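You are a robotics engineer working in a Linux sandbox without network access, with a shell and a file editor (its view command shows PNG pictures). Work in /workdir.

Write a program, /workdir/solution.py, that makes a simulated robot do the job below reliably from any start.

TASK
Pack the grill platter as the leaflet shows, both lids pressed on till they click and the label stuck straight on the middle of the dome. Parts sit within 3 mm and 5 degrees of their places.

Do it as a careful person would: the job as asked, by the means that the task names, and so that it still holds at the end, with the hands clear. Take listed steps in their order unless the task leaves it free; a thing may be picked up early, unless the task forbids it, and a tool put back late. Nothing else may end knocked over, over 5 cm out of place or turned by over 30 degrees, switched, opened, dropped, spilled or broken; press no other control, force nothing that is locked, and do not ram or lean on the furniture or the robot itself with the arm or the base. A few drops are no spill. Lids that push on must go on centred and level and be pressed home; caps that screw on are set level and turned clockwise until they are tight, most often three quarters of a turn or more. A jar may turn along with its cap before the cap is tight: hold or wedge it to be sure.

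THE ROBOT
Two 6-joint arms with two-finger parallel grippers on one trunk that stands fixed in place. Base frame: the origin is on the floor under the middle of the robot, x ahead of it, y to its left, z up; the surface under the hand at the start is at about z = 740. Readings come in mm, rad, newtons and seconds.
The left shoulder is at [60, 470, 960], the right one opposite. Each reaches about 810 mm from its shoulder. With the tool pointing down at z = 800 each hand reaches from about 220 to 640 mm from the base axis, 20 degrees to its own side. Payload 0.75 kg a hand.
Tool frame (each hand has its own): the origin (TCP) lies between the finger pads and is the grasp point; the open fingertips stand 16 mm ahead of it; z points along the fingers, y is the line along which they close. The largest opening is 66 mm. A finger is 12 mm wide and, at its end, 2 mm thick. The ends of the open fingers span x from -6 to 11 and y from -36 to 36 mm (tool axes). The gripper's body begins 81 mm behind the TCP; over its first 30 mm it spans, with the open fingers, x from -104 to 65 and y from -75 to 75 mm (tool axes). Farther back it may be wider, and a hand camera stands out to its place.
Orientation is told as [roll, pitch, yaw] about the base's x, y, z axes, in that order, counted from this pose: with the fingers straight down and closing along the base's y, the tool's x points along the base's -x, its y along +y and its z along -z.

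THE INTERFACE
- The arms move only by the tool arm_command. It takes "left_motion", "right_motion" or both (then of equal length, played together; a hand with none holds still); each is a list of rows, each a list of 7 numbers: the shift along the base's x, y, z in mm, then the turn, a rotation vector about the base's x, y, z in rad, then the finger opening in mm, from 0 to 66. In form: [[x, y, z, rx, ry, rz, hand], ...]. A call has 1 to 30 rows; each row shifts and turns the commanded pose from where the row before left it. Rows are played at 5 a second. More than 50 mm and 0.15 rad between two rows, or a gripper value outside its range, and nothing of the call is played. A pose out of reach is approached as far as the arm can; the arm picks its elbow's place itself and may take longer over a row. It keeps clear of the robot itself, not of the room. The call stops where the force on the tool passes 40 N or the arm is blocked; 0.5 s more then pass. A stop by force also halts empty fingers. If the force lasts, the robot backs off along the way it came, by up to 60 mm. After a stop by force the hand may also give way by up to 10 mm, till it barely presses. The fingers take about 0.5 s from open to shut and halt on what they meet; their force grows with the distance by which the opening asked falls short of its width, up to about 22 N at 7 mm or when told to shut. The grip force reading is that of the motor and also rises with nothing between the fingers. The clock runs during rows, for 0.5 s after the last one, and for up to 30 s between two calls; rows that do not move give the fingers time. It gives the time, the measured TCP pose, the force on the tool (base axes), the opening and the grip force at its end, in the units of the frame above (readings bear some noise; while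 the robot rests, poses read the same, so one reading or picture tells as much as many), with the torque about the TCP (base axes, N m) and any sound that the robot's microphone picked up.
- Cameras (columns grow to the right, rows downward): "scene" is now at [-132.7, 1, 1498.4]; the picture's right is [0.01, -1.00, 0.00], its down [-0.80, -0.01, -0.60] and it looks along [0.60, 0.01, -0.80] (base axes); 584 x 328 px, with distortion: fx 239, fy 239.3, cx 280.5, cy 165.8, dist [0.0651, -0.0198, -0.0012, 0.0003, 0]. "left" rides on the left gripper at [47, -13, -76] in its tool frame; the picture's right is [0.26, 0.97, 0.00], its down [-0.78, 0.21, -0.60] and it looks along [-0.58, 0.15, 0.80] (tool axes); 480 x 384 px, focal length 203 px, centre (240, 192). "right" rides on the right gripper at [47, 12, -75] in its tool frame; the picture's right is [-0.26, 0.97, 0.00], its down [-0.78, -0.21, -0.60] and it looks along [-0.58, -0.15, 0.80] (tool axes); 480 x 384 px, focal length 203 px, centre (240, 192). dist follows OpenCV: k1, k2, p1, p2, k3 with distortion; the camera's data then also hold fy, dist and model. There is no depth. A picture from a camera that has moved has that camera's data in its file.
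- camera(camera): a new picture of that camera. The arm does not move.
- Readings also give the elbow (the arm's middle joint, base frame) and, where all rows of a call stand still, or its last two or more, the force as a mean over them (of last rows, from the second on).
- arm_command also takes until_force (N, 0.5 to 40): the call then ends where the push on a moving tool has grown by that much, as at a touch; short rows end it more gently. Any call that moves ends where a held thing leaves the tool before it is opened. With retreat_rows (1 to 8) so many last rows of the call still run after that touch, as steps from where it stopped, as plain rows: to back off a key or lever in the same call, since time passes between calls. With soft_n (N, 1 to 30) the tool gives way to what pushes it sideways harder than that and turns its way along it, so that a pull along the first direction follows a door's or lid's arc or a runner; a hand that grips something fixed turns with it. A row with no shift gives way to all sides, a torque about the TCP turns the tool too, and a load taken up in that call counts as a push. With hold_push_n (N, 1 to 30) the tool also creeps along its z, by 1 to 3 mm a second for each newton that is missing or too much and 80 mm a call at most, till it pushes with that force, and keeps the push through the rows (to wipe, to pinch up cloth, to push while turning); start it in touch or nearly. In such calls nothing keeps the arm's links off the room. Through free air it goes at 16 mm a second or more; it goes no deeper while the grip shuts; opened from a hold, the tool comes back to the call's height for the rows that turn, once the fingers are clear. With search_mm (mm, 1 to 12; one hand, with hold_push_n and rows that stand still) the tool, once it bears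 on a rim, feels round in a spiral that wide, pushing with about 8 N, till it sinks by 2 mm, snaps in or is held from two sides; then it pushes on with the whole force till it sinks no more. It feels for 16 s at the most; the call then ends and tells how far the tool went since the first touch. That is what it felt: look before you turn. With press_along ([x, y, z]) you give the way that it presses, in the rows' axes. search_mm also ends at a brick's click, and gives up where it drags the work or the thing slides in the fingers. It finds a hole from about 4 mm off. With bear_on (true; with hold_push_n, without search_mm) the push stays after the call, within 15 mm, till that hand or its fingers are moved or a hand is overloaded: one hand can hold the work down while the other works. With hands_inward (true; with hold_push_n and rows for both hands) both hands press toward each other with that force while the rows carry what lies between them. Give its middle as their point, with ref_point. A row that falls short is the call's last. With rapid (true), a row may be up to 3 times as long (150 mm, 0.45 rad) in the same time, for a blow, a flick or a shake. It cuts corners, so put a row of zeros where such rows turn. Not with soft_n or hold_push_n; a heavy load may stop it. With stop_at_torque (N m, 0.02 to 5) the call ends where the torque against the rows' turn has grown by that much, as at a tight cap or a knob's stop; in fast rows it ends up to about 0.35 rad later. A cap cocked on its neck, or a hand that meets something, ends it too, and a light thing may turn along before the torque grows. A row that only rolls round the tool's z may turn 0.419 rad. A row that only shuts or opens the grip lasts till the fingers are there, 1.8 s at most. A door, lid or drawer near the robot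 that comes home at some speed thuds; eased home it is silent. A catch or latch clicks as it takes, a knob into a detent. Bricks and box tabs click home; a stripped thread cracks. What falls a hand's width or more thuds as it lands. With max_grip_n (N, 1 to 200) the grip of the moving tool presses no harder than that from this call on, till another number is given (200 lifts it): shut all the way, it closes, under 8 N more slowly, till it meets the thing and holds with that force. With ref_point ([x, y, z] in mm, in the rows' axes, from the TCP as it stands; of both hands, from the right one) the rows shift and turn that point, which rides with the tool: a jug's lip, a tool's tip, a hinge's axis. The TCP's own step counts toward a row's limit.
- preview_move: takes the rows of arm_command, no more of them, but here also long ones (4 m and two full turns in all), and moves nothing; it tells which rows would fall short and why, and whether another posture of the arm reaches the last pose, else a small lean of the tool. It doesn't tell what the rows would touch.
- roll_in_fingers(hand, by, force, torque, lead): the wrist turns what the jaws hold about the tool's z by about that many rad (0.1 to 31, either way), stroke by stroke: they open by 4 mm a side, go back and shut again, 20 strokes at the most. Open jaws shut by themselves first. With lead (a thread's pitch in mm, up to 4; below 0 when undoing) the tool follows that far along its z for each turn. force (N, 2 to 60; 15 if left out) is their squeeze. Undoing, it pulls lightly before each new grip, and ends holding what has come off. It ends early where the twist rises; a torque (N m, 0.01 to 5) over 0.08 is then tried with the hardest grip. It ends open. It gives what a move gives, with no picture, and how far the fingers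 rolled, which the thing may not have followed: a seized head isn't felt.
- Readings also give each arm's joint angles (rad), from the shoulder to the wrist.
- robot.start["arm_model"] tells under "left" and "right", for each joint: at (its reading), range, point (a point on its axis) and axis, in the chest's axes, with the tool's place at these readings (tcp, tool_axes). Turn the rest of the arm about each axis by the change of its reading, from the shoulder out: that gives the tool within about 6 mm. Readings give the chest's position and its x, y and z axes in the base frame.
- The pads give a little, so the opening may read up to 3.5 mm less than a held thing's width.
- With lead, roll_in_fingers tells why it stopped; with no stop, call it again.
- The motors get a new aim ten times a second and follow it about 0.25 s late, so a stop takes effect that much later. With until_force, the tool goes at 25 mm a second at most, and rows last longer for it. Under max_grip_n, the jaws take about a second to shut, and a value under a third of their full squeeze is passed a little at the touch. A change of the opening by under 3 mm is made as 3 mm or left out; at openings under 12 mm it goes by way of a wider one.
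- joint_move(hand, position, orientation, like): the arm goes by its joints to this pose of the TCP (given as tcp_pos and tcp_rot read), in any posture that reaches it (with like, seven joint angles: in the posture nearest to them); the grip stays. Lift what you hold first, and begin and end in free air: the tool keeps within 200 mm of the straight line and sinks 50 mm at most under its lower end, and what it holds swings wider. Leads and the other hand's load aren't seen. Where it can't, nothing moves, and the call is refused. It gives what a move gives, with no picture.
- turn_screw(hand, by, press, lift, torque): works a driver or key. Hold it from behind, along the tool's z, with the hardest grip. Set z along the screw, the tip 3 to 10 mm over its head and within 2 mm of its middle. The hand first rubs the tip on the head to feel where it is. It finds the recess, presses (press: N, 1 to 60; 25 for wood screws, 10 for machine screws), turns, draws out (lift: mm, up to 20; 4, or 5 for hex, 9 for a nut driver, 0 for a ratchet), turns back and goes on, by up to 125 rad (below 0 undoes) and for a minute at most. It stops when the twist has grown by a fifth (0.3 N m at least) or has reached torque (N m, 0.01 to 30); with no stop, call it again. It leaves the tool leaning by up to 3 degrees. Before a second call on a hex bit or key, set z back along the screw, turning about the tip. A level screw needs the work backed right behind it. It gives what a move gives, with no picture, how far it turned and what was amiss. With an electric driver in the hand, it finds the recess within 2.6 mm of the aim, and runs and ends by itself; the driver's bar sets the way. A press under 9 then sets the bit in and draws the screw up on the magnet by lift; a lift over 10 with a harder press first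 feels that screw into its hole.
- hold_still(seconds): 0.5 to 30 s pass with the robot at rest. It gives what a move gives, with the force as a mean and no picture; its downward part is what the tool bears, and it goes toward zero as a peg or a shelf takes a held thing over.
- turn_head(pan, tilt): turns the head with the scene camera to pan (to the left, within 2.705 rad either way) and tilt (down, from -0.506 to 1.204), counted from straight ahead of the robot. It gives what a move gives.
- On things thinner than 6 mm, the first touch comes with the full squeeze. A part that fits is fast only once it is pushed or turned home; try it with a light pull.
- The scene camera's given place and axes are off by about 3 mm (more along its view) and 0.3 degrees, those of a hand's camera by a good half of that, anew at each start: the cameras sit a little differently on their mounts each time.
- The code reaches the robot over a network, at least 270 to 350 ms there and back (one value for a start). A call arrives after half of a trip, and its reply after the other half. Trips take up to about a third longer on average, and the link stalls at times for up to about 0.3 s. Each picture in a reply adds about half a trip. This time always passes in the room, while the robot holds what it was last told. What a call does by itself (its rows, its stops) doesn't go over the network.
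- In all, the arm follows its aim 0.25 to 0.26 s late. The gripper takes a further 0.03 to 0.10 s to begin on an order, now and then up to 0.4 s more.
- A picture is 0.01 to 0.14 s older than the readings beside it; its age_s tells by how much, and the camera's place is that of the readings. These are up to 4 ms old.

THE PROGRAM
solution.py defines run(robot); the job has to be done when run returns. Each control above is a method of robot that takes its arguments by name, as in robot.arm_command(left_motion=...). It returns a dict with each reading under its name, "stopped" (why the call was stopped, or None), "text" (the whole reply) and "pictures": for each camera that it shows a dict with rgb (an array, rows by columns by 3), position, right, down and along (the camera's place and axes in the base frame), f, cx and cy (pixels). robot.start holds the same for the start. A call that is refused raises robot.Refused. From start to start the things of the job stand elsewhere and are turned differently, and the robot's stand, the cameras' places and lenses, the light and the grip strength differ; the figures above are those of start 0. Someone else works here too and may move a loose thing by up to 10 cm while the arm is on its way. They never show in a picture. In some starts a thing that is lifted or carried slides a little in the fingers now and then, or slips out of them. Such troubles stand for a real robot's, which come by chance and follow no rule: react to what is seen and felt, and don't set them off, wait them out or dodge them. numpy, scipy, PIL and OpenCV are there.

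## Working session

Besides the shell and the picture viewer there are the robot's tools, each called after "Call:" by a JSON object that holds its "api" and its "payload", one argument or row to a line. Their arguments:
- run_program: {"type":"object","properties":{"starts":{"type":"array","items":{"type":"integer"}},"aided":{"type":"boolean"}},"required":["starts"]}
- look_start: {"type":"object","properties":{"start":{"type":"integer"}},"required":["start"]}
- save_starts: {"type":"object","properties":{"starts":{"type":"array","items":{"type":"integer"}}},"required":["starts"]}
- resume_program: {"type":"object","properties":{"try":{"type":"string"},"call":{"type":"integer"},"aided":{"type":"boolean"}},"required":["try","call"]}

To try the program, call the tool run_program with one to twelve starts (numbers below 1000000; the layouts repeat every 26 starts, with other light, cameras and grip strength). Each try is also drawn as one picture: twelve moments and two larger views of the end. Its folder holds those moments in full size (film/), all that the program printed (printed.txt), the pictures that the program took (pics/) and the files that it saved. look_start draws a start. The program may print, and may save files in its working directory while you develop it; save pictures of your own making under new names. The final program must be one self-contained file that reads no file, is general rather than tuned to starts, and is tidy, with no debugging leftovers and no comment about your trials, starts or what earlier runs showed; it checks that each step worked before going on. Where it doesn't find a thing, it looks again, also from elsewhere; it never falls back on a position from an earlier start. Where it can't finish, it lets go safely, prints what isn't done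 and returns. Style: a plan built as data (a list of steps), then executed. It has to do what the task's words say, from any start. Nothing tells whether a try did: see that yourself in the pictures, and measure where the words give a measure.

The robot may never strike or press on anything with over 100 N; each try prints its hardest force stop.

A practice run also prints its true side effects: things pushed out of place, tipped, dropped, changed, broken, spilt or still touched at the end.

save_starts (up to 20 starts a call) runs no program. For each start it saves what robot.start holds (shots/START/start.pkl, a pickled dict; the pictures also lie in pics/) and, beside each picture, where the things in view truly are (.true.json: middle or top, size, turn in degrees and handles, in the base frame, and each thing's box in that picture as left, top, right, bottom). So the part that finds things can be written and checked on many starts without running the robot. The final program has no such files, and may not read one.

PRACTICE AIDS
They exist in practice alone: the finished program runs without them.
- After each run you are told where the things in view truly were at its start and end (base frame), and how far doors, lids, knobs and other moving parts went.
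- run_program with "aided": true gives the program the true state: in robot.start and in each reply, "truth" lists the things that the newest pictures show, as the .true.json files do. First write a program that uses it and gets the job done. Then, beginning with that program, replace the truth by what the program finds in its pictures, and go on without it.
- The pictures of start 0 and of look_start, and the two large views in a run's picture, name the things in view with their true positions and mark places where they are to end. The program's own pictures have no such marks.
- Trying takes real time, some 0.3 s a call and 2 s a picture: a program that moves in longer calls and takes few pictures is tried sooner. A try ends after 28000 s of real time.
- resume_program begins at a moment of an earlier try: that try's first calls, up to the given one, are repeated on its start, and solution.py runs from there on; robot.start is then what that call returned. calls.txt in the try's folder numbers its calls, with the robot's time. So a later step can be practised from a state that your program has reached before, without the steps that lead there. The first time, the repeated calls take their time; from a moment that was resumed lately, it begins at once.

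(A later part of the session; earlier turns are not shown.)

```bash
cd /workdir; cat src/e_find.py src/f_world.py
```

```text
# ---------------------------------------------------------------- finding things

CELL = 3.0
GRID = np.stack(np.meshgrid(np.arange(190, 860, CELL), np.arange(-560, 830, CELL), indexing="ij"), -1)
FOOD = ("plain patty", "cheese patty", "sausage", "butter cup")
COUNTS = {"tray": 1, "feeder": 1, "patty board": 1, "sausage board": 1, "plain patty": 3, "cheese patty": 3,
          "sausage": 4, "butter cup": 1, "cup lid": 1, "dome": 1}


def distances(point):
    return np.linalg.norm(GRID - point[:2], axis=-1)


def from_above(view, image, height):
    """An image of a view, laid on the level plane so high over the table; hidden cells are not a number."""
    uv, depth = view.project(np.dstack([GRID, np.full(GRID.shape[:2], TABLE + height)]))
    hidden = (sample(view.hidden, uv, cv2.INTER_NEAREST, 1) > 0) | (depth < 40)
    return np.where(hidden, np.nan, sample(image.astype(np.float32), uv)).astype(np.float32)


def band(top, yaw, a, b, r, inner, outer, middle=(0, 0)):
    """For every cell, the mean over a band along a rounded rectangle's outline, if half of it shows."""
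    n = int((math.hypot(a, b) + max(outer, 0) + norm(middle)) / CELL) + 1
    cells = np.stack(np.meshgrid(*[np.arange(-n, n + 1) * CELL] * 2, indexing="ij"), -1) @ rot_z(yaw)[:2, :2]
    d = beyond_outline(cells[..., 0] - middle[0], cells[..., 1] - middle[1], a, b, r)
    weights = (np.clip((d - inner) / CELL + 0.5, 0, 1) * np.clip((outer - d) / CELL + 0.5, 0, 1)).astype(np.float32)
    sums = cv2.filter2D(np.dstack([np.nan_to_num(top), np.isfinite(top).astype(np.float32)]), -1,
                        weights / weights.sum(), borderType=cv2.BORDER_CONSTANT)
    return np.where(sums[..., 1] > 0.5, sums[..., 0] / np.maximum(sums[..., 1], 0.5), np.nan)


def contrast(top, yaw, a, b, r, depth, middle=(0, 0)):
    """How much more of a colour lies just inside a rounded rectangle than just outside it."""
    return band(top, yaw, a, b, r, -depth, -2, middle) - band(top, yaw, a, b, r, 3, 11, middle)


def best_places(score_at, period, step, least, count=1, a=24, b=24):
    """The best-scoring middles and turns, as (score, x, y, yaw)."""
    yaws = np.arange(0, period, step)
    scores = np.nan_to_num(np.array([score_at(yaw) for yaw in yaws]), nan=-1)
    found = []
    for _ in range(count):
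        at = np.array(np.unravel_index(scores.argmax(), scores.shape))
        peak = scores[tuple(at)]
        if peak < least:
            break
        near = scores[np.ix_(*[(k + np.arange(-1, 2)) % n for k, n in zip(at, scores.shape)])]
        lines = [np.moveaxis(near, axis, 0).max((1, 2)) for axis in range(3)]
        fine = [np.clip(0.5 * (u - w) / min(u - 2 * v + w, -1e-6), -0.5, 0.5) for u, v, w in lines]
        middle = GRID[at[1], at[2]] + np.array(fine[1:]) * CELL
        found.append((peak, *middle, yaws[at[0]] + fine[0] * step * (len(yaws) > 2)))
        x, y = np.moveaxis((GRID - middle) @ rot_z(found[-1][3])[:2, :2], -1, 0)
        scores[:, beyond_outline(x, y, 1.8 * a, 1.8 * b, 1.8 * b) < 0] = -1
    return found


class Search:
    """Looks for the kinds of things in one view, by their colours and their shapes as seen from above."""

    def __init__(self, view):
        self.view = view
        light = view.maps["light"]
        self.brightness = light / np.nanmedian(from_above(view, light, 0))
        self.dark = np.clip((0.75 - self.brightness) / 0.3, 0, 1)
        red, yellow = (view.maps[colour] / light.clip(0.7) for colour in ("red", "yellow"))
        self.cheese = yellow / red.clip(0.3)
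        self.butter = np.clip(yellow * 3 - 0.3, 0, 1) * (red < 0.8 * yellow) * (yellow < 1.4)
        self.meat = np.clip(red * 3 - 0.3, 0, 1) * (1 - self.butter)
        self.known = {}

    def discs(self, image, height, radius, least, count=1, where=1):
        top = from_above(self.view, image, height)
        return best_places(lambda _: contrast(top, 0, radius, radius, radius, radius) * where, 1, 1, least, count)

    def slabs(self, image, height, a, b, r, depth, least, step=0.087, count=1, where=1):
        top = from_above(self.view, image, height)
        return best_places(lambda yaw: contrast(top, yaw, a, b, r, depth) * where, math.pi, step, least, count, a, b)

    def shows(self, point):
        """Whether the view has a clear sight of a place and its surroundings."""
        uv = self.view.project(point + outline(40, 40, 40, 10, 15)[0])[0]
        return not sample(self.view.hidden, uv, cv2.INTER_NEAREST, 1).any()

    def where_food_may_lie(self):
        """Not on the leaflet's pictures, and not on the red band of the label."""
        where = GRID[..., 0] < 680
        for _, x, y, yaw in self.places("feeder"):
            stripe = apply(frame((x, y, TABLE), rot_z(yaw)) @ LABEL_ON_FEEDER, [0, 27, 0])
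            sight = stripe - self.view.pose[:3, 3]
            where &= distances(stripe + sight * (TABLE + 19 - stripe[2]) / sight[2]) > 45
        return where

    def places(self, kind):
        """The places of a kind, as (score, x, y, yaw)."""
            self.known[kind] = self.look_for(kind)
        return self.known[kind]

    def look_for(self, kind):
        view = self.view
        if kind == "tray":
            return self.slabs(self.dark, 20, 161, 121, 20, 14, 0.5)
        if kind == "patty":
            return self.discs(self.meat, 19, 27, 0.65, 6, self.where_food_may_lie())
        if kind.endswith("patty"):
            cheese = from_above(view, self.cheese, 21)
            return [p for p in self.places("patty")
                    if (np.nanmean(cheese[distances(p[1:]) < 12]) > 0.7) == (kind == "cheese patty")]
        if kind == "sausage":
            return self.slabs(self.meat, 19, 55, 12.5, 12, 12, 0.6, 0.174, 4, self.where_food_may_lie())
        if kind == "butter cup":
            return self.discs(self.butter, 31, 22, 0.45)
        if kind == "cup lid":
            return self.discs(np.clip(view.maps["green"] * 1.5 - 0.2, 0, 1), 8, 29, 0.5)
        if kind.endswith("board"):
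            goods = np.array(self.places(kind.split()[0])).reshape(-1, 4)[:, 1:3]
            if len(goods) < 3:
                return []
            row = np.linalg.svd(goods - goods.mean(0))[2][0]
            top, near = from_above(view, np.clip(self.brightness * 4 - 4, 0, 1), 8), distances(goods.mean(0)) < 45
            return best_places(lambda yaw: contrast(top, yaw, *BLOCKS[kind][0][2:4], 1, 10) * near * (
                abs(rot_z(yaw)[:2, 0] @ row) > 0.9), math.pi, 0.087, 0.1)
        if kind == "feeder":
            lid, stripe, paper = (from_above(view, image, 75) for image in (
                self.dark * (1 - self.meat), self.meat, (1 - self.dark) * (1 - self.meat)))
            y = LABEL_ON_FEEDER[1, 3]
            return best_places(lambda yaw: (
                band(lid, yaw, 54, 32, 1, -40, 0, (0, 20)) * band(paper, yaw, 40, 24, 1, -40, 0, (0, y - 8))
                * band(stripe, yaw, 40, 7, 1, -40, 0, (0, y + 27))), 2 * math.pi, 0.131, 0.42)
        # The clear dome shows by its two ribs, which are a little lighter than what lies round them.
        top = from_above(view, np.log(self.brightness + 0.03), 55)
        around = cv2.medianBlur((np.nan_to_num(top) * 80 + 128).clip(0, 255).astype(np.uint8), 31)
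        relief = top - (around.astype(np.float32) - 128) / 80
        relief = np.where(np.abs(relief) > 0.3, -0.05, relief.clip(-0.05, 0.08))
        return best_places(lambda yaw: np.minimum(*(
            band(relief, yaw, 11, 38, 1, -12, -1, (x, 0)) - band(np.abs(relief), yaw, 11, 38, 1, 7, 20, (x, 0))
            for x in (-100, 100))), math.pi, 0.087, 0.025)


# ---------------------------------------------------------------- the world

HEAD_TURNS = ((0.15, 0.85), (0.45, 0.8), (-0.2, 0.8))
NARROW, WIDE, WIDEST = (7, 4, 2.5, 2), (12, 7, 4, 2.5, 2), (30, 20, 12, 7, 4, 2.5, 2)


def lose(thing, how):
    thing.lost = True
    return Trouble(f"the {thing.kind} {how}")


def aimed(eye, target):
    """The tool's frame with which a hand's camera, from the eye, has the target below the fingertips."""
    dip = math.atan2(eye[2] - target[2], norm(eye[:2] - target[:2]))
    R = leaning(bearing(eye, target), math.pi / 2 - dip - 0.35)
    return frame(eye - R @ [47, 0, -76], R)


class World:
    """The robot and what it knows of the things around it."""

    def __init__(self, robot):
        self.link, self.belief = Link(robot), Belief()
        self.left, self.right = (Arm(self.link, name, self.belief) for name in ("left", "right"))
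        self.arms = (self.left, self.right)
        self.things = []
        for arm in self.arms:
            fit = Fit(arm, View(robot.start["pictures"][arm.name], arm.camera), [])
            fit.refine([None], (14, 9, 5, 3, 2))
            fit.keep()

    def all(self, kind):
        return [thing for thing in self.things if thing.kind == kind]

    def the(self, kind):
        if not self.all(kind):
            raise Trouble(f"no {kind} is in sight")
        return self.all(kind)[0]

    def other(self, arm):
        return self.right if arm is self.left else self.left

    def blocks(self, *without):
        return np.array([block for thing in self.things if thing.holder is None and thing not in without
                         for block in thing.blocks()]).reshape(-1, 8)

    # ---- looking

    def view_from(self, arm):
        picture = self.link.picture(arm.name)
        for each in self.arms:
            each.read()
            keep = fading(each.q - each.seen_at)
            self.belief.loosen(each.wobble, WOBBLE * math.sqrt(1 - keep ** 2) + 1e-5, keep)
            each.seen_at = each.q
        view = View(picture, arm.camera)
        for piece in finger_pieces(arm.gap):
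            view.cover(view.hidden, apply(arm.pose, piece))
        view.hidden = grown(view.hidden, 3)
        view.hidden |= arm_mask(view, self.other(arm))
        return view

    def look(self, arm, spans=WIDE):
        """Takes a picture with a hand's camera and brings the belief into line with it."""
        return self.fit_to(arm, self.view_from(arm), spans)

    def fit_to(self, arm, view, spans):
        subjects = [thing for thing in self.things if "board" not in thing.kind and not thing.lost and not thing.covered]
        fit = Fit(arm, view, subjects)
        fit.refine(subjects, spans)
        amiss = [thing for thing in subjects if fit.denies(thing)]
        if amiss:
            fit.undo()
            fit.refine([thing for thing in subjects if thing not in amiss], spans)
        fit.keep()
        return fit

    def look_at(self, arm, target, distance=240, spans=WIDE):
        """Brings a hand's camera to that distance from a point, on its own arm's side, and looks."""
        back = rot_z(bearing(target, arm.chain.shoulder))[:, 0]
        for slope in np.radians([65, 55, 45, 35, 25]):
            T = aimed(target + distance * (back * math.cos(slope) + UP * math.sin(slope)), target)
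            if strain(arm, T) < 3:
                break
        self.travel(arm, T)
        return self.look(arm, spans)

    # ---- finding

    def wanting(self):
        return [kind for kind, count in COUNTS.items() if sum(not thing.lost for thing in self.all(kind)) < count]

    def look_round(self, pan, tilt):
        self.link.call("turn_head", pan=pan, tilt=tilt)
        view = View(self.link.picture("scene"))
        for arm in self.arms:
            view.hidden |= arm_mask(view, arm)
        self.take_stock(Search(view))

    def survey(self):
        """Finds whatever is not known or has been moved: with the head's camera, then with the hands'."""
        if any(arm.held for arm in self.arms):
            self.look_round(*HEAD_TURNS[0])
            if not self.wanting():
                return
        for arm in self.arms:
            self.rest(arm)
        for turn in HEAD_TURNS:
            self.look_round(*turn)
            if not self.wanting():
                return
        for arm in self.arms:
            for y in (0, 220, 440):
                if self.wanting() and not arm.held:
                    self.look_at(arm, np.array([480, y * arm.chain.side, TABLE]), 330)
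                    self.take_stock(Search(self.view_from(arm)))
            self.rest(arm)
        if set(self.wanting()) - {"patty board", "sausage board"}:
            raise Trouble("not found: " + ", ".join(self.wanting()))

    def take_stock(self, search):
        """Pairs what a search finds with the things known, and takes up what is new or lies elsewhere."""
        errors, news = [], []
        for kind, count in COUNTS.items():
            known = self.all(kind)
            if known and ("board" in kind or all(thing.holder or thing.covered for thing in known)):
                continue
            found, astray = [place[1:] for place in search.places(kind)], []
            for thing in known:
                if thing.holder is None:
                    nearest = min(found, key=lambda place: norm(thing.place[:2] - place[:2]), default=None)
                    if not thing.lost and nearest and norm(thing.place[:2] - nearest[:2]) < 24:
                        found.remove(nearest)
                        errors.append(thing.place[:2] - nearest[:2])
                    elif thing.lost or (thing.pocket is None and search.shows(thing.place)):
                        astray.append(thing)
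            for thing in sorted(astray, key=lambda thing: not thing.lost)[:len(found)]:
                nearest = min(found, key=lambda place: norm(thing.place[:2] - place[:2]))
                found.remove(nearest)
                news.append((thing, nearest))
            news += [(Thing(kind, self.belief), place) for place in found[:count - len(known)]]
        shift = np.median(errors, 0) if len(errors) > 2 else np.zeros(2)
        for thing, (x, y, yaw) in news:
            self.settle(thing, np.array([x, y]) + shift, yaw)
        if len(errors) <= 2:
            for axis in (0, 1):
                self.belief.share([thing.part.start + axis for thing, _ in news], 7.0)

    def settle(self, thing, middle, yaw):
        """Takes a thing to rest at a place, on whatever lies there."""
        new, height = thing.base is None, TABLE
        for support in self.things:
            if support.kind in ("tray", "patty board", "sausage board") and thing.kind in FOOD + ("cup lid",):
                _, _, a, b, r, top, _ = BLOCKS[support.kind][0]
                if beyond_outline(*apply(inv(support.pose), [*middle, 0])[:2], a, b, r) < 0:
                    height = TABLE + top
        if thing.kind == "tray":
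            yaw = wrap(yaw + math.pi / 2, math.pi) - math.pi / 2
        elif thing.kind.endswith("patty"):
            yaw = yaw_of((self.all("patty board") + [self.left])[0].pose if new else thing.pose)
        T = frame([*middle, height], rot_z(yaw))
        if thing.kind == "tray" and not new:
            for inside in self.things:
                if inside.pocket is not None and inside.holder is None:
                    inside.put(T @ inv(thing.pose) @ inside.pose, RESTING * [5, 5, 1, 1, 1, 2])
        fallen = not new and thing.kind in FOOD + ("cup lid",)
        thing.put(T, [5, 5, 3, 0.08, 0.08, 0.06] if fallen else RESTING * [4, 4, 1, 1, 1, 4])
        if new:
            self.things.append(thing)
        if thing.kind == "feeder":
            if new:
                self.things.append(Thing("label", self.belief))
            self.the("label").put(T @ LABEL_ON_FEEDER, [6, 6, 0.5, 0.01, 0.01, 0.06])

    # ---- getting about

    def shell(self, arm, gap):
        """Points on the hand and on what it holds, in the tool's frame."""
        parts = [HAND_SHELL, finger_shell(gap)]
        if arm.held:
            parts.append(apply(arm.held.local, arm.held.body[::max(1, len(arm.held.body) // 60)]))
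        return np.vstack(parts)

    def travel(self, arm, T, room=25.0, pace=40):
        """Takes the tool to a frame in free air, by the joints, rising over whatever is in the way."""
        goal = arm.joints_for(T)
        if not arm.chain.allows(goal, 0.02):
            raise Trouble(f"the {arm.name} arm's joints don't allow {np.round(T[:3, 3])}")
        count = int(np.abs(goal - arm.q).max() / 0.06) + 2
        path = [arm.q + (goal - arm.q) * k / count for k in range(count + 1)]
        shell, blocks = self.shell(arm, max(arm.gap, arm.opening)), self.blocks()
        poses = [arm.chain.tool(q + arm.error(q)) for q in path]
        ends = [min(room, room_around(apply(poses[k], shell), blocks).min()) for k in (0, -1)]
        lifts = np.zeros(count + 1)
        for k in range(1, count):
            needed = min(room, ends[0] + 12 * k, ends[1] + 12 * (count - k))
            while room_around(apply(poses[k], shell) + UP * lifts[k], blocks).min() < needed - 1:
                lifts[k] += 5
        apart = np.abs(np.subtract.outer(np.arange(count + 1), np.arange(count + 1)))
        lifts = np.maximum(0, (lifts - 6 * np.maximum(apart - 1, 0)).max(1) * lifts.any())
        lifts[-1] = 0
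        for k in np.nonzero(lifts)[0]:
            rise = np.linalg.lstsq(arm.chain.jacobian(path[k], poses[k][:3, 3])[:, 1:3][:3], UP, rcond=None)[0]
            raised = arm.chain.solve(shifted(arm.chain.tool(path[k]), UP * lifts[k]), path[k])
            near = raised is not None and np.abs(raised - path[k]).max() < 0.6
            path[k] = raised if near else path[k] + np.r_[0, np.clip(rise * lifts[k], -0.3, 0.3), 0, 0, 0]
        arm.drive(path[1:], pace)

    def rest(self, arm):
        """Takes an arm out of the way of the other one and of the head's camera."""
        side = arm.chain.side
        T = frame((270, 470 * side, 1060), leaning(-0.2 * side, 0.3))
        if norm(arm.miss(T)) > 60:
            self.travel(arm, T, 40)

    def rise(self, arm, by, pace=15):
        arm.line_to(shifted(arm.pose, UP * by), pace=pace)
```

```bash
cd /workdir; cat src/g_moves.py; for f in dev/w1.py dev/x.sh dev/build.sh dev/trace.py dev/rec.py dev/lab.py dev/exp10.py dev/exp11.py dev/exp12.py dev/exp13.py dev/exp14.py dev/exp7.py; do echo "### $f"; cat $f; done
```

```text
# ---------------------------------------------------------------- choosing grasps

class Grip:
    """How a kind is taken: its width, the opening before, the squeeze, the height of the contact
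    and of the lowest fingertip, the turn that leaves it looking the same, and the ways to come at it."""

    def __init__(self, width, opening, force, level, low, period, headings=range(0, 360, 10), rolls=(0,), asides=(0,)):
        self.width, self.opening, self.force = width, opening, force
        self.level, self.low, self.period = level, low, period
        self.headings = np.radians(headings)
        tilts = TILTS if len(headings) > 2 else np.r_[TILTS, -TILTS[1:]]
        self.stances = sorted(itertools.product(tilts, np.radians(rolls), asides), key=self.awkwardness)

    @staticmethod
    def awkwardness(stance):
        return (stance[0] / 0.4) ** 2 + (stance[1] / 0.12) ** 2

    def frame(self, heading, stance, rim):
        """The tool's frame in the thing's, with the fingertips over any rim that stands round it."""
        tilt, roll, aside = stance
        R = rot_x(roll) @ leaning(0, tilt)
        drop = 6 * abs(R[2, 0]) + self.width / 2 * abs(R[2, 1])
        depth = max(1.0 if roll else 2.0, (self.level - self.low - drop) / -R[2, 2])
        lowest = self.level - drop + depth * R[2, 2]
        contact = np.array([0, aside, self.level + max(0, rim + 1.2 - lowest)])
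        return frame(R=rot_z(heading)) @ frame(contact - R @ [3, 0, 16 - depth], R)


TILTS = np.radians([0, 8, 15, 21, 27, 32, 37, 41, 44, 47])
GRIPS = {
    "plain patty": Grip(51.5, 66, 4.5, 13, 6.5, math.pi / 2),
    "cheese patty": Grip(51.5, 66, 4.5, 13, 6.5, math.pi / 2),
    "sausage": Grip(24, 39, 4.5, 11, 6.0, math.pi, (0, 180), (0, -7, 7, -14, 14, -20, 20)),
    "butter cup": Grip(49, 66, 4.5, 29, 17, 0),
    "cup lid": Grip(56, 66, 6.0, 8, 2.5, 0),
    "dome": Grip(24, 56, 15.0, 56, 47.5, math.pi, (90, 270), asides=(-99, 99)),
}
NO_WAY = 1000.0


def strain(arm, T):
    """How ill a tool frame suits an arm."""
    stretch = max(arm.chain.stretch(T), arm.chain.stretch(shifted(T, 70 * UP)))
    q = arm.chain.solve(T) if stretch < 0.975 else None
    if not arm.chain.allows(q, 0.07):
        return NO_WAY
    to_limit = np.minimum(q - arm.chain.limits[:, 0], arm.chain.limits[:, 1] - q)
    return (max(0, stretch - 0.9) / 0.05) ** 2 + (np.maximum(0, 1 - to_limit / 0.25) ** 2).sum() * 3 + (
        q[5] / 2.5) ** 4 + 0.3 * max(0, 0.5 - abs(q[4])) / 0.1


def crowding(T, gap, blocks):
    """How near the hand comes to other things."""
    fingers = room_around(apply(T, finger_shell(gap)), blocks).min()
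    body = room_around(apply(T, HAND_SHELL), blocks).min()
    if fingers < -0.5 or body < 5:
        return NO_WAY
    return max(0, 1 - fingers / 4) * 4 + max(0, 1 - body / 18) * 6


def rim_around(world, thing, T):
    """The height of the pocket's rim that stands round a thing at that frame, if any."""
    x, y, z = apply(inv(world.the("tray").pose), T[:3, 3])
    if abs(x) > 150 or abs(y) > 110 or z > TRAY_FLOOR + 3:
        return -10.0
    return SLOT_RIM if thing.kind == "sausage" else RING_RIM


class Leg:
    """One carry: an arm, its grasp, and the turn about the upright with which the thing is set down."""

    def __init__(self, cost=NO_WAY, arm=None, grasp=None, turn=0.0):
        self.cost, self.arm, self.grasp, self.turn = cost, arm, grasp, turn


def best_leg(world, arm, thing, source, goal):
    """The easiest way for one arm to take a thing from one frame to another."""
    grip = GRIPS[thing.kind]
    if max(norm(T[:2, 3] - arm.chain.shoulder[:2]) for T in (source, goal)) > 735:
        return Leg()
    source = frame(source[:3, 3], rot_z(yaw_of(source)))
    blocks, rim = world.blocks(thing), rim_around(world, thing, source)
    turns = np.arange(0, 6.28, grip.period or math.radians(10))
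    best = Leg()
    for stance in grip.stances:
        lean = grip.awkwardness(stance)
        if lean >= best.cost:
            break
        costs = {}

        def cost_at(end, heading):
            key = (end is goal, round(math.degrees(heading)) % 360)
            if key not in costs:
                T = end @ grip.frame(heading, stance, rim)
                cost = strain(arm, T)
                if lean + cost < best.cost:
                    cost += crowding(T, grip.width + 7 if end is goal else grip.opening, blocks)
                costs[key] = cost
            return costs[key]

        for heading in grip.headings:
            if lean + cost_at(source, heading) < best.cost:
                for turn in turns:
                    turned = wrap(yaw_of(goal) + turn - yaw_of(source))
                    cost = lean + cost_at(source, heading) + cost_at(goal, heading + turn) + 0.5 * abs(turned)
                    cost += 2.0 * bool(turn and thing.kind.endswith("patty"))
                    if cost < best.cost:
                        best = Leg(cost, arm, grip.frame(heading, stance, rim), turn)
    return best


def waysides(world, thing):
    """Free, level places where a thing may be set down for the other hand, the most suitable first."""
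    radius = 62 if thing.kind == "sausage" else 40
    rim = np.vstack([outline(r, r, r, 0, 10)[0] for r in (radius, radius / 2, 1)])
    blocks = world.blocks(thing)
    tray = world.the("tray").pose
    nearest = min((apply(board.pose, board.body)[:, 0].min() for board in world.things if "board" in board.kind),
                  default=tray[0, 3] - 150)
    places = [(np.array([x, y, z]), fuss) for x in np.arange(nearest + 40, tray[0, 3] + 80, 15)
              for y in range(-180, 181, 15) for z, fuss in ((TABLE + 8, 0), (TABLE, 60 if GRIPS[thing.kind].period else 0))]
    if thing.kind.endswith("patty"):
        places += [(apply(tray, [*pocket, TRAY_FLOOR]), 25) for pocket in ROUND_POCKETS]
    found = []
    for place, fuss in places:
        far = max(norm(place[:2] - arm.chain.shoulder[:2]) for arm in world.arms)
        in_pocket = fuss == 25
        if far < 715 and room_around(place + rim * (0.6 if in_pocket else 1) + UP * 6, blocks).min() > 4:
            if room_around(place + rim * 0.7, blocks).max() < 1:
                found.append((max(far, 600) + fuss + 0.1 * norm(place - thing.place), place))
    chosen = []
    for _, place in sorted(found, key=lambda pair: pair[0]):
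        if len(chosen) < 6 and all(norm(place - other) > 35 for other in chosen):
            chosen.append(place)
    return chosen


def next_leg(world, thing, goal):
    """The next carry toward a goal, and the frame at which it ends if that is a wayside."""
    direct = min((best_leg(world, arm, thing, thing.pose, goal) for arm in world.arms), key=lambda leg: leg.cost)
    best = (direct.cost, direct, None)
    if direct.cost > 9:
        giver = min(world.arms, key=lambda arm: norm(thing.place - arm.chain.shoulder))
        for place in waysides(world, thing):
            stop = frame(place, goal[:3, :3])
            first = best_leg(world, giver, thing, thing.pose, stop)
            if first.cost < best[0]:
                cost = first.cost + best_leg(world, world.other(giver), thing, stop, goal).cost + 4
                best = min(best, (cost, first, stop), key=lambda way: way[0])
            if best[0] < 12:
                break
    if best[0] >= NO_WAY:
        raise Trouble(f"no hand can bring the {thing.kind} to its place")
    return best[1:]


# ---------------------------------------------------------------- picking and placing

def level(T):
    return frame(T[:3, 3], rot_z(yaw_of(T)))


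def pick(world, arm, thing, grasp):
    """Takes a thing with the given grasp and lifts it clear."""
    grip = GRIPS[thing.kind]
    tips = (3, 0, 12)
    top = thing.body[:, 2].max()
    world.rest(world.other(arm))
    arm.opening = grip.opening
    world.travel(arm, shifted(level(thing.pose) @ grasp, UP * (top + 50)))
    for height in (top + 8, None):
        if not world.look(arm).agrees(thing, share=0.45):
            raise Lost(f"the {thing.kind} isn't where it was")
        if height:
            arm.line_to(shifted(level(thing.pose) @ grasp, UP * height), pace=15)
    goal = level(thing.pose) @ grasp
    arm.settle_at(shifted(goal, UP * (top + 8)), tips, within=2.0, height=8, tries=2)
    arm.ease_to(goal, tips)
    if arm.settle_at(goal, tips, within=1.5, height=1.2, tries=3) > 4 or arm.miss(goal, tips)[2] < -3.5:
        raise Trouble(f"the fingers didn't get round the {thing.kind}")
    arm.grip(0, grip.force, rows=3)
    if abs(arm.gap - grip.width + 2) > 4.5:
        raise Lost(f"the fingers shut to {arm.gap:.0f} mm on the {thing.kind}")
    take_in_hand(arm, thing, grasp)
    world.rise(arm, 35)
    check_in_hand(world, arm)


def take_in_hand(arm, thing, grasp):
    local = inv(arm.pose) @ thing.pose
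    local[1, 3] -= apply(local @ grasp, [3, 0, 12])[1]
    thing.put(local, [0.7, 0.4, 0.7, 0.01, 0.02, 0.01], arm)
    arm.held = thing


def check_in_hand(world, arm, spans=(12, 7, 4, 2.5, 2)):
    """Looks how the thing sits in the fingers now, for it may have slid."""
    thing, belief = arm.held, world.belief
    view = world.view_from(arm)
    before, x, cov = thing.local, belief.x.copy(), belief.cov.copy()
    belief.loosen(thing.part, [4, 0.3, 4, 0.01, 0.06, 0.01])
    fit = world.fit_to(arm, view, spans)
    if np.linalg.norm(apply(thing.local, thing.body) - apply(before, thing.body), axis=1).mean() < 2.5:
        belief.x, belief.cov = x, cov
        belief.loosen(thing.part, [0.25, 0.1, 0.25, 0.002, 0.006, 0.002])
        fit = world.fit_to(arm, view, spans)
    if arm.gap < GRIPS[thing.kind].width - 8 or not fit.agrees(thing, least=8, share=0.4):
        raise Lost(f"the {thing.kind} has left the fingers")
    return fit


def let_go(world, arm, spread=2.5, wider=9):
    thing, arm.held = arm.held, None
    if thing:
        thing.put(level(thing.pose), RESTING * [spread, spread, 1, 1, 1, 3])
    arm.grip(arm.gap + wider, rows=2)
    for _ in range(3):
        if arm.gap > arm.opening - 2.5:
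            break
        # The fingertips are caught inside a rim: ease them in, lift them a little and open again.
        opening = arm.opening
        arm.grip(arm.gap - 3)
        world.rise(arm, 3)
        arm.grip(opening, rows=2)


def place(world, arm, goal, clear=3.0):
    """Sets the held thing down at the frame that goal() gives, steering by the hand's camera."""
    thing = arm.held

    def tool_at(height):
        return shifted(goal(), UP * height) @ inv(thing.local)

    rim = rim_around(world, thing, goal())
    clear += max(rim, 4)
    world.travel(arm, tool_at(45), room=15, pace=30)
    check_in_hand(world, arm)
    arm.line_to(tool_at(clear + 3), pace=12)
    for _ in range(4):
        check_in_hand(world, arm, (7, 4, 2.5, 2))
        foot = thing.local[:3, 3]
        off = norm(arm.miss(tool_at(clear), foot)[:2])
        arm.settle_at(tool_at(clear), foot, height=4)
        if off < 2.0:
            break
    tips = apply(inv(thing.local), finger_shell(arm.gap))[:, 2].min()
    down = tool_at(max(0, rim + 1.2 - tips))
    arm.ease_to(down, foot)
    arm.settle_at(down, foot, within=1.2, height=1.5, tries=3)
    height = goal()[2, 3]
    let_go(world, arm)
    thing.base[2, 3] = height
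    world.rise(arm, thing.body[:, 2].max() + 25)


def bring(world, thing, goal, tolerance=2.6, clear=3.0):
    """Gets a thing to the frame that goal() gives, by way of the other hand if need be."""
    for _ in range(5):
        leg, stop = next_leg(world, thing, goal())
        end = goal if stop is None else (lambda: stop)
        pick(world, leg.arm, thing, leg.grasp)
        place(world, leg.arm, lambda: end() @ frame(R=rot_z(leg.turn)), clear)
        world.belief.loosen(world.the("tray").part, RESTING * 0.15)
        if not world.look(leg.arm).agrees(thing, share=0.45):
            raise Lost(f"the {thing.kind} isn't where it was set down")
        if stop is None and norm(thing.place[:2] - goal()[:2, 3]) < tolerance:
            return
    raise Trouble(f"the {thing.kind} won't sit in its place")


# ---------------------------------------------------------------- pressing

TIP = np.array([3.0, 0.0, 16.0])


def touching(world, spot, *without):
    """The arm, and the tool's frame, with which the shut fingertips best come down on a spot."""
    blocks, ways = world.blocks(*without), []
    for arm in world.arms:
        outward = math.atan2(*(spot - arm.chain.shoulder)[1::-1])
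        for tilt, heading in itertools.product(TILTS, outward + np.radians(np.arange(-60, 61, 15))):
            R = leaning(heading, tilt)
            T = frame(spot + UP * 6 * math.sin(tilt) - R @ TIP, R)
            cost = (tilt / 0.4) ** 2 + 0.3 * abs(heading - outward) + strain(arm, T)
            if cost < NO_WAY:
                ways.append((cost + crowding(shifted(T, 5 * UP), 0, blocks), arm, T))
    cost, arm, T = min(ways, key=lambda way: way[0], default=(NO_WAY, None, None))
    if cost >= NO_WAY:
        raise Trouble(f"no hand can press at {np.round(spot)}")
    return arm, T
### dev/w1.py


KN={'platter tray':'tray','cheese-topped patty':'cheese patty','beef sausage':'sausage','clear dome lid':'dome','platter label':'label','label feeder':'feeder'}
def tpose(t): return frame([t['centre'][0],t['centre'][1],t['foot_top_z'][0]],rot_z(math.radians(t['yaw'])))
def truth_things(w,truth,sp=.4):
    for t in truth:
        k=KN.get(t['name'],t['name']); T=tpose(t)
        if k=='feeder': continue
        if k=='label': k='feeder'; T=T@inv(LABEL_ON_FEEDER)
        th=Thing(k,w.belief); th.put(T,RESTING*sp); w.things.append(th)
def aimed(eye,target):
    d=np.array(target,float)-eye; h=math.atan2(d[1],d[0]); dip=math.atan2(-d[2],math.hypot(d[0],d[1]))
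    R=leaning(h,math.pi/2-dip-0.35); return frame(np.array(eye)-R@[47,0,-76],R)
def aided_world(robot):
    w=World(robot)
    for a in w.arms: w.rest(a)
    w.link.call('turn_head',pan=0.15,tilt=0.85); w.link.picture('scene')
    truth_things(w,robot.truth)
    for a in w.arms:
        s=a.chain.side
        w.travel(a,frame([380,160*s,930],leaning(-0.5*s,0.1))); w.look(a,(30,20,12,7,4,2.5,2))
        w.travel(a,frame([400,120*s,860],leaning(-0.9*s,0.2))); w.look(a); w.rest(a)
    return w
def tr(robot,*names):
    for t in robot.truth:
        if any(n in t['name'] for n in names): print('   truth',t['name'],t['centre'],t['size'],t['yaw'],t['tilt'],t['foot_top_z'])
def save(w,fn='state.pkl'):
    """dev only: keep the belief for resume_program"""
    d=dict(x=w.belief.x,cov=w.belief.cov,arms={a.name:{k:v for k,v in a.__dict__.items() if k not in('link','belief','chain','held')} for a in w.arms},chains={a.name:a.chain.__dict__ for a in w.arms},
      things=[(t.kind,t.part,t.base,t.holder and t.holder.name,t.packed) for t in w.things])
    pickle.dump(d,open(fn,'wb')); print('saved at log',len(w.link.robot.log)-1,'t',w.link.readings['t'])
def load(robot,blob):
    import base64,zlib
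    d=pickle.loads(zlib.decompress(base64.b64decode(blob))); w=World.__new__(World); w.link=Link(robot); w.belief=Belief(); w.things=[]
    for n in('left','right'):
        a=Arm.__new__(Arm); a.__dict__.update(d['arms'][n]); a.link,a.belief,a.held=w.link,w.belief,None; a.chain=Chain.__new__(Chain); a.chain.__dict__.update(d['chains'][n]); setattr(w,n,a)
    w.arms=(w.left,w.right)
    for kind,part,base,holder,packed in d['things']:
        t=Thing(kind,w.belief); t.part,t.base,t.packed=part,base,packed; t.holder=holder and getattr(w,holder); w.things.append(t)
        if t.holder: t.holder.held=t
    w.belief.x,w.belief.cov=d['x'],d['cov']; w.link.call('hold_still',seconds=0.5)
    for a in w.arms: a.read()
    return w
### dev/x.sh
#!/bin/bash
# x.sh exp [state.pkl]
cd /workdir; cat dev/w1.py dev/trace.py $1 > /tmp/e.py
[ -n "$2" ] && python3 -c "import zlib,base64;print('BLOB=%r'%base64.b64encode(zlib.compress(open('$2','rb').read())))" >> /tmp/e.py
dev/build.sh dev /tmp/e.py
### dev/build.sh
#!/bin/bash
# build.sh            final program
# build.sh dev [exp]  with the recorder (and an experiment's run)
cd /workdir
cat src/[a-z]_*.py > solution.py
if [ -n "$1" ]; then [ -n "$2" ] && cat $2 >> solution.py; cat dev/rec.py >> solution.py; fi
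python3 -m py_compile solution.py && wc -l solution.py
### dev/trace.py


_tf=open('trace.txt','w',1)
def say(*a): print(*a,file=_tf)
def _trace():
    print=say
    g=globals()
    def n(w): return len(w.link.robot.log)-1
    look0=World.look
    def look(w,a,*A,**K):
        b=a.pose; f=look0(w,a,*A,**K); d=gap_between(b,a.pose)
        out='%d look %s'%(n(w),a.name[0]); out+=' %s %s'%(d[:3],np.degrees(d[3:]))
        out+=' '+' '.join('%s%d/%d'%(t.kind[:2],*f.support[t]) for t in f.support if t and f.support[t][1]>=10 and (t is a.held or t.kind in('tray','dome','label') or f.support[t][0]<.6*f.support[t][1]))
        print(' ',out); return f
    World.look=look
    ease0=Arm.ease_to
    def ease(a,T,point=(0,0,0),*A,**K):
        m=a.miss(T,point); ease0(a,T,point,*A,**K); print('   ',len(a.link.robot.log)-1,'ease',m,'->',a.miss(T,point),'%.1fdeg'%np.degrees(norm(gap_between(a.pose,T)[3:])))
    Arm.ease_to=ease
    def err(w,th):
        c=[t for t in (w.link.robot.truth or []) if KN.get(t['name'],t['name'])==th.kind]
        if not c: return ''
        t=min(c,key=lambda t:norm(np.array(t['centre'])-th.place)); return 'truth %s z%.0f yaw %.0f tilt %s'%(np.array(t['centre'][:2])-th.place[:2],t['foot_top_z'][0],t['yaw'],t['tilt'])
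    pick0=pick
    def pick1(w,a,th,G):
        T=th.pose@G; print(n(w),'PICK',a.name,th.kind,th.place,'tilt %.0f'%np.degrees(tilt_of(T)),'stretch %.3f'%a.chain.stretch(T)); pick0(w,a,th,G)
        d=gap_between(inv(G),th.local); print('   held gap %.1f'%a.gap,d[:3],np.degrees(d[3:]),err(w,th))
    g['pick']=pick1
    bring0=bring
    def bring1(w,th,goal,*A,**K):
        bring0(w,th,goal,*A,**K); print(n(w),'DONE',th.kind,'off',th.place-goal()[:3,3],err(w,th))
    g['bring']=bring1
_trace()
### dev/rec.py


import pickle, traceback
np.set_printoptions(precision=1,suppress=True,linewidth=190,formatter={'float':lambda v:'%5.1f'%v})


class Rec:
    def __init__(s,robot):
        s._r=robot; s.start=robot.start; s.Refused=robot.Refused; s.log=[('start',{},s.slim(robot.start))]; s.truth=robot.start.get('truth')
    def slim(s,rep):
        d=dict(rep); d['pictures']={k:{a:b for a,b in p.items() if a!='rgb'} for k,p in rep.get('pictures',{}).items()}; return d
    def __getattr__(s,name):
        def f(**kw):
            try: rep=getattr(s._r,name)(**kw)
            except s.Refused as e:
                s.log.append((name,kw,{'refused':str(e)})); raise
            s.log.append((name,kw,s.slim(rep))); s.truth=rep.get('truth') or s.truth
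            return rep
        return f
_run=run
def run(robot):
    r=Rec(robot)
    try: _run(r)
    except Exception: traceback.print_exc(file=__import__('sys').stdout)
    finally: pickle.dump(r.log,open('log.pkl','wb'))
### dev/lab.py
def pinch(corner,heading,pitch,flip=1):
    R=leaning(math.pi/2+math.radians(heading),math.pi/2-math.radians(pitch))@rot_z(flip*math.pi/2); return frame(np.array(corner,float)-R@TIP,R)
def lstate(w,tag,*cams):
    robot=w.link.robot
    for c in cams: w.link.picture(c)
    t={KN.get(t['name'],t['name']):t for t in robot.truth}; l=t.get('label'); d=t.get('dome')
    print(len(robot.log)-1,tag,'FR',w.right.reading('contact_force'),'FL',w.left.reading('contact_force'),l and (l['centre'],l['yaw'],l['tilt'],l['foot_top_z']),d and d['centre'][:2],w.link.sounds or ''); w.link.sounds.clear()
    return l
### dev/exp10.py
def run(robot):
    w=aided_world(robot); tray=w.the('tray'); d=w.the('dome'); L,R=w.left,w.right
    def state(tag,cam='left'):
        w.look(getattr(w,cam)); t={KN.get(t['name'],t['name']):t for t in robot.truth}
        a,b=t.get('dome'),t.get('tray')
        print(len(robot.log)-1,tag,'F',L.reading('contact_force'),'gap',L.gap,a and (a['centre'],a['yaw'],a['tilt'],a['foot_top_z']),b and (b['centre'],b['yaw']),w.link.sounds); w.link.sounds.clear()
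    goal=lambda z:tray.pose@frame([0,0,z]); leg=best_leg(w,L,d,d.pose,goal(20)); G=leg.grasp; turn=frame(R=rot_z(leg.turn))
    L.opening=44
    w.travel(L,shifted(d.pose@G,UP*150)); state('high')
    L.line_to(shifted(d.pose@G,UP*70)); state('70')
    L.line_to(shifted(d.pose@G,UP*25),pace=15); state('25')
    L.ease_to(d.pose@G); L.settle_at(d.pose@G); state('at')
    L.grip(0,15,rows=3); take_in_hand(L,d,G); state('shut')
    w.rise(L,50); state('lifted')
    A=d.pose; B=goal(50)@turn; dd=gap_between(A,B); far=lambda T:apply(T,d.body)[:,0].max(); P=[]
    for t in np.linspace(0,1,9)[1:]:
        T=nudged(A,dd*t); T[0,3]-=max(0,far(T)-far(A)*(1-t)-far(B)*t); P.append(T@inv(d.local))
    L.line_to(*P,pace=25); state('over')
    w.travel(R,aimed(apply(tray.pose,[290,-150,170]),apply(tray.pose,[100,0,20]))); state('over','right')
    L.line_to(goal(32)@turn@inv(d.local),pace=10); L.settle_at(goal(32)@turn@inv(d.local)); state('32'); state('32','right')
    save(w)
    for z in(26,22,18): L.ease_to(goal(z)@turn@inv(d.local)); state(z)
    state('down','right')
    let_go(w,L,wider=20); w.rise(L,50); state('free'); state('free','right')
    L.grip(0,200); T=goal(66)@turn@frame(R=G[:3,:3])@frame([-3,0,-16]); L.line_to(shifted(T,UP*50)); L.line_to(shifted(T,UP*8),pace=12); state('above')
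    for f in(5,10,15,20,25,30):
        print(L.press(T,[3,0,16],f)); state('press %d tip z %.1f'%(f,apply(inv(tray.pose)@L.pose,[3,0,16])[2]))
    L.forget_aim(); w.rise(L,60); state('end'); state('end','right')
### dev/exp11.py
def run(robot):
    w=load(robot,BLOB); tray=w.the('tray'); d=w.the('dome'); L,R=w.left,w.right; d.colour='light'; tray.colour='shade'
    def state(tag,cam='left'):
        w.look(getattr(w,cam)); t={KN.get(t['name'],t['name']):t for t in robot.truth}
        a,b=t.get('dome'),t.get('tray')
        print(len(robot.log)-1,tag,'F',L.reading('contact_force'),a and (a['centre'],a['yaw'],a['tilt'],a['foot_top_z']),d.place,b and b['centre'][:2],tray.place[:2],w.link.sounds); w.link.sounds.clear()
    w.belief.loosen(d.part,[3,1,2,.01,.02,.01]); state('start')
    goal=lambda z:tray.pose@frame([0,0,z])@frame(R=rot_z(math.pi))
    L.settle_at(goal(32)@inv(d.local),d.local[:3,3]); state('32')
    L.ease_to(goal(19)@inv(d.local),d.local[:3,3]); state('19')
    let_go(w,L,wider=20); w.rise(L,50); state('free'); w.rest(R)
    L.grip(0,200); a,T=touching(w,apply(d.pose,[0,0,DOME_TOP]),d); print(a.name,np.degrees(tilt_of(T)))
    w.travel(L,shifted(T,UP*50)); state('above'); L.line_to(shifted(T,UP*8),pace=12); L.settle_at(shifted(T,UP*3),TIP); state('above')
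    for f in(3,6,10,15,20,25,30):
        print(L.press(T,TIP,f),end=' '); state('press %d tip %s'%(f,apply(inv(tray.pose)@L.pose,TIP)))
    L.forget_aim(); w.rise(L,60); state('end'); save(w)
### dev/exp12.py
def run(robot):
    w=load(robot,BLOB); L,R=w.left,w.right; TL=w.the('feeder').pose@LABEL_ON_FEEDER
    L.grip(66); R.grip(20)
    w.travel(R,TL@pinch((32,-90,40),0,20)); w.look(R)
    w.travel(L,aimed(apply(TL,[-290,-90,130]),apply(TL,[0,0,-20]))); w.look(L)
    R.line_to(TL@pinch((32,-55,3),0,20),pace=15); w.look(R)
    G=TL@pinch((32,-24,3),0,20); R.line_to(G,pace=8); R.settle_at(G,TIP); R.grip(0,200,rows=3); lstate(w,'shut','right','left')
    G=R.pose
    for a,up in ((20,4),(35,6),(50,10),(60,16),(60,26),(60,40),(50,60),(20,80),(0,90)):
        H=TL@frame([14.2,0,up])@frame(R=rot_y(-math.radians(a)))@frame([-14.2,0,0])@inv(TL)
        R.line_to(H@G,pace=8); lstate(w,'%d %d'%(a,up),'right','left')
    save(w)
### dev/exp13.py
def run(robot):
    w=load(robot,BLOB); L,R=w.left,w.right; D=frame([521,37,740+18+46],rot_z(math.radians(-89)))
    w.things=[t for t in w.things if t.kind!='dome']
    def at(z,p=25,back=0):
        y=35-(math.sqrt(59**2-z*z) if z>30 else np.interp(z,[5,30],[57.8,50.8])) if z<40 else -16
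        return D@pinch((32,y-back,z),0,p)
    w.travel(L,aimed(apply(D,[-190,-40,110]),apply(D,[0,0,-10]))); w.look(L)
    R.line_to(shifted(R.pose,[-40,0,0]),at(70)); w.look(R)
    R.line_to(at(40),pace=12); R.settle_at(at(40),TIP); lstate(w,'40','right','left'); save(w)
    for z in(30,22,15,9,5):
        R.ease_to(at(z),TIP); lstate(w,'%d %s'%(z,apply(inv(D)@R.pose,TIP)),'right','left')
    R.opening=12; R.ease_to(at(9),TIP); lstate(w,'open %.1f %s'%(R.gap,apply(inv(D)@R.pose,TIP)),'right','left')
    for b in(5,10,20,40):
        R.ease_to(at(9,back=b),TIP); lstate(w,'back %d %s'%(b,apply(inv(D)@R.pose,TIP)),'right','left')
### dev/exp14.py
def run(robot):
    w=load(robot,BLOB); L,R=w.left,w.right; D=frame([521,37,803],rot_z(math.radians(-89)))
    def at(z,p,back=0): return D@pinch((32,-11.7-12.3*math.cos(math.radians(p))-back,12.3*math.sin(math.radians(p))+z),0,p)
    def st(tag): lstate(w,'%s %s'%(tag,apply(inv(D)@R.pose,TIP)),'right','left')
    R.line_to(at(8,25),at(5,45),pace=10); R.settle_at(at(3,45),TIP); st('45')
    for f in(0.5,2,4):
        R.press(at(0,45),TIP,f); st('press %s'%f)
    R.forget_aim(); R.opening=12; R.ease_to(at(4,45),TIP); st('open')
    for b in(5,10,20,35):
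        R.ease_to(at(4,45,back=b),TIP); st('back %d'%b)
### dev/exp7.py
def run(robot):
    w=aided_world(robot); tray=w.the('tray')
    steps=[('plain patty',p) for p in((-105,70),(-105,-70),(105,0))]+[('cheese patty',p) for p in((-105,0),(105,70),(105,-70))]+[('sausage',p) for p in LONG_POCKETS]+[('butter cup',(0,0))]
    for kind,p in steps:
        th=min((t for t in w.all(kind) if not t.packed),key=lambda t:norm(t.place-w.left.chain.shoulder))
        bring(w,th,lambda:tray.pose@frame([*p,TRAY_FLOOR])); th.packed=True
    for a in w.arms: w.rest(a)
    w.link.picture('scene'); save(w)
```

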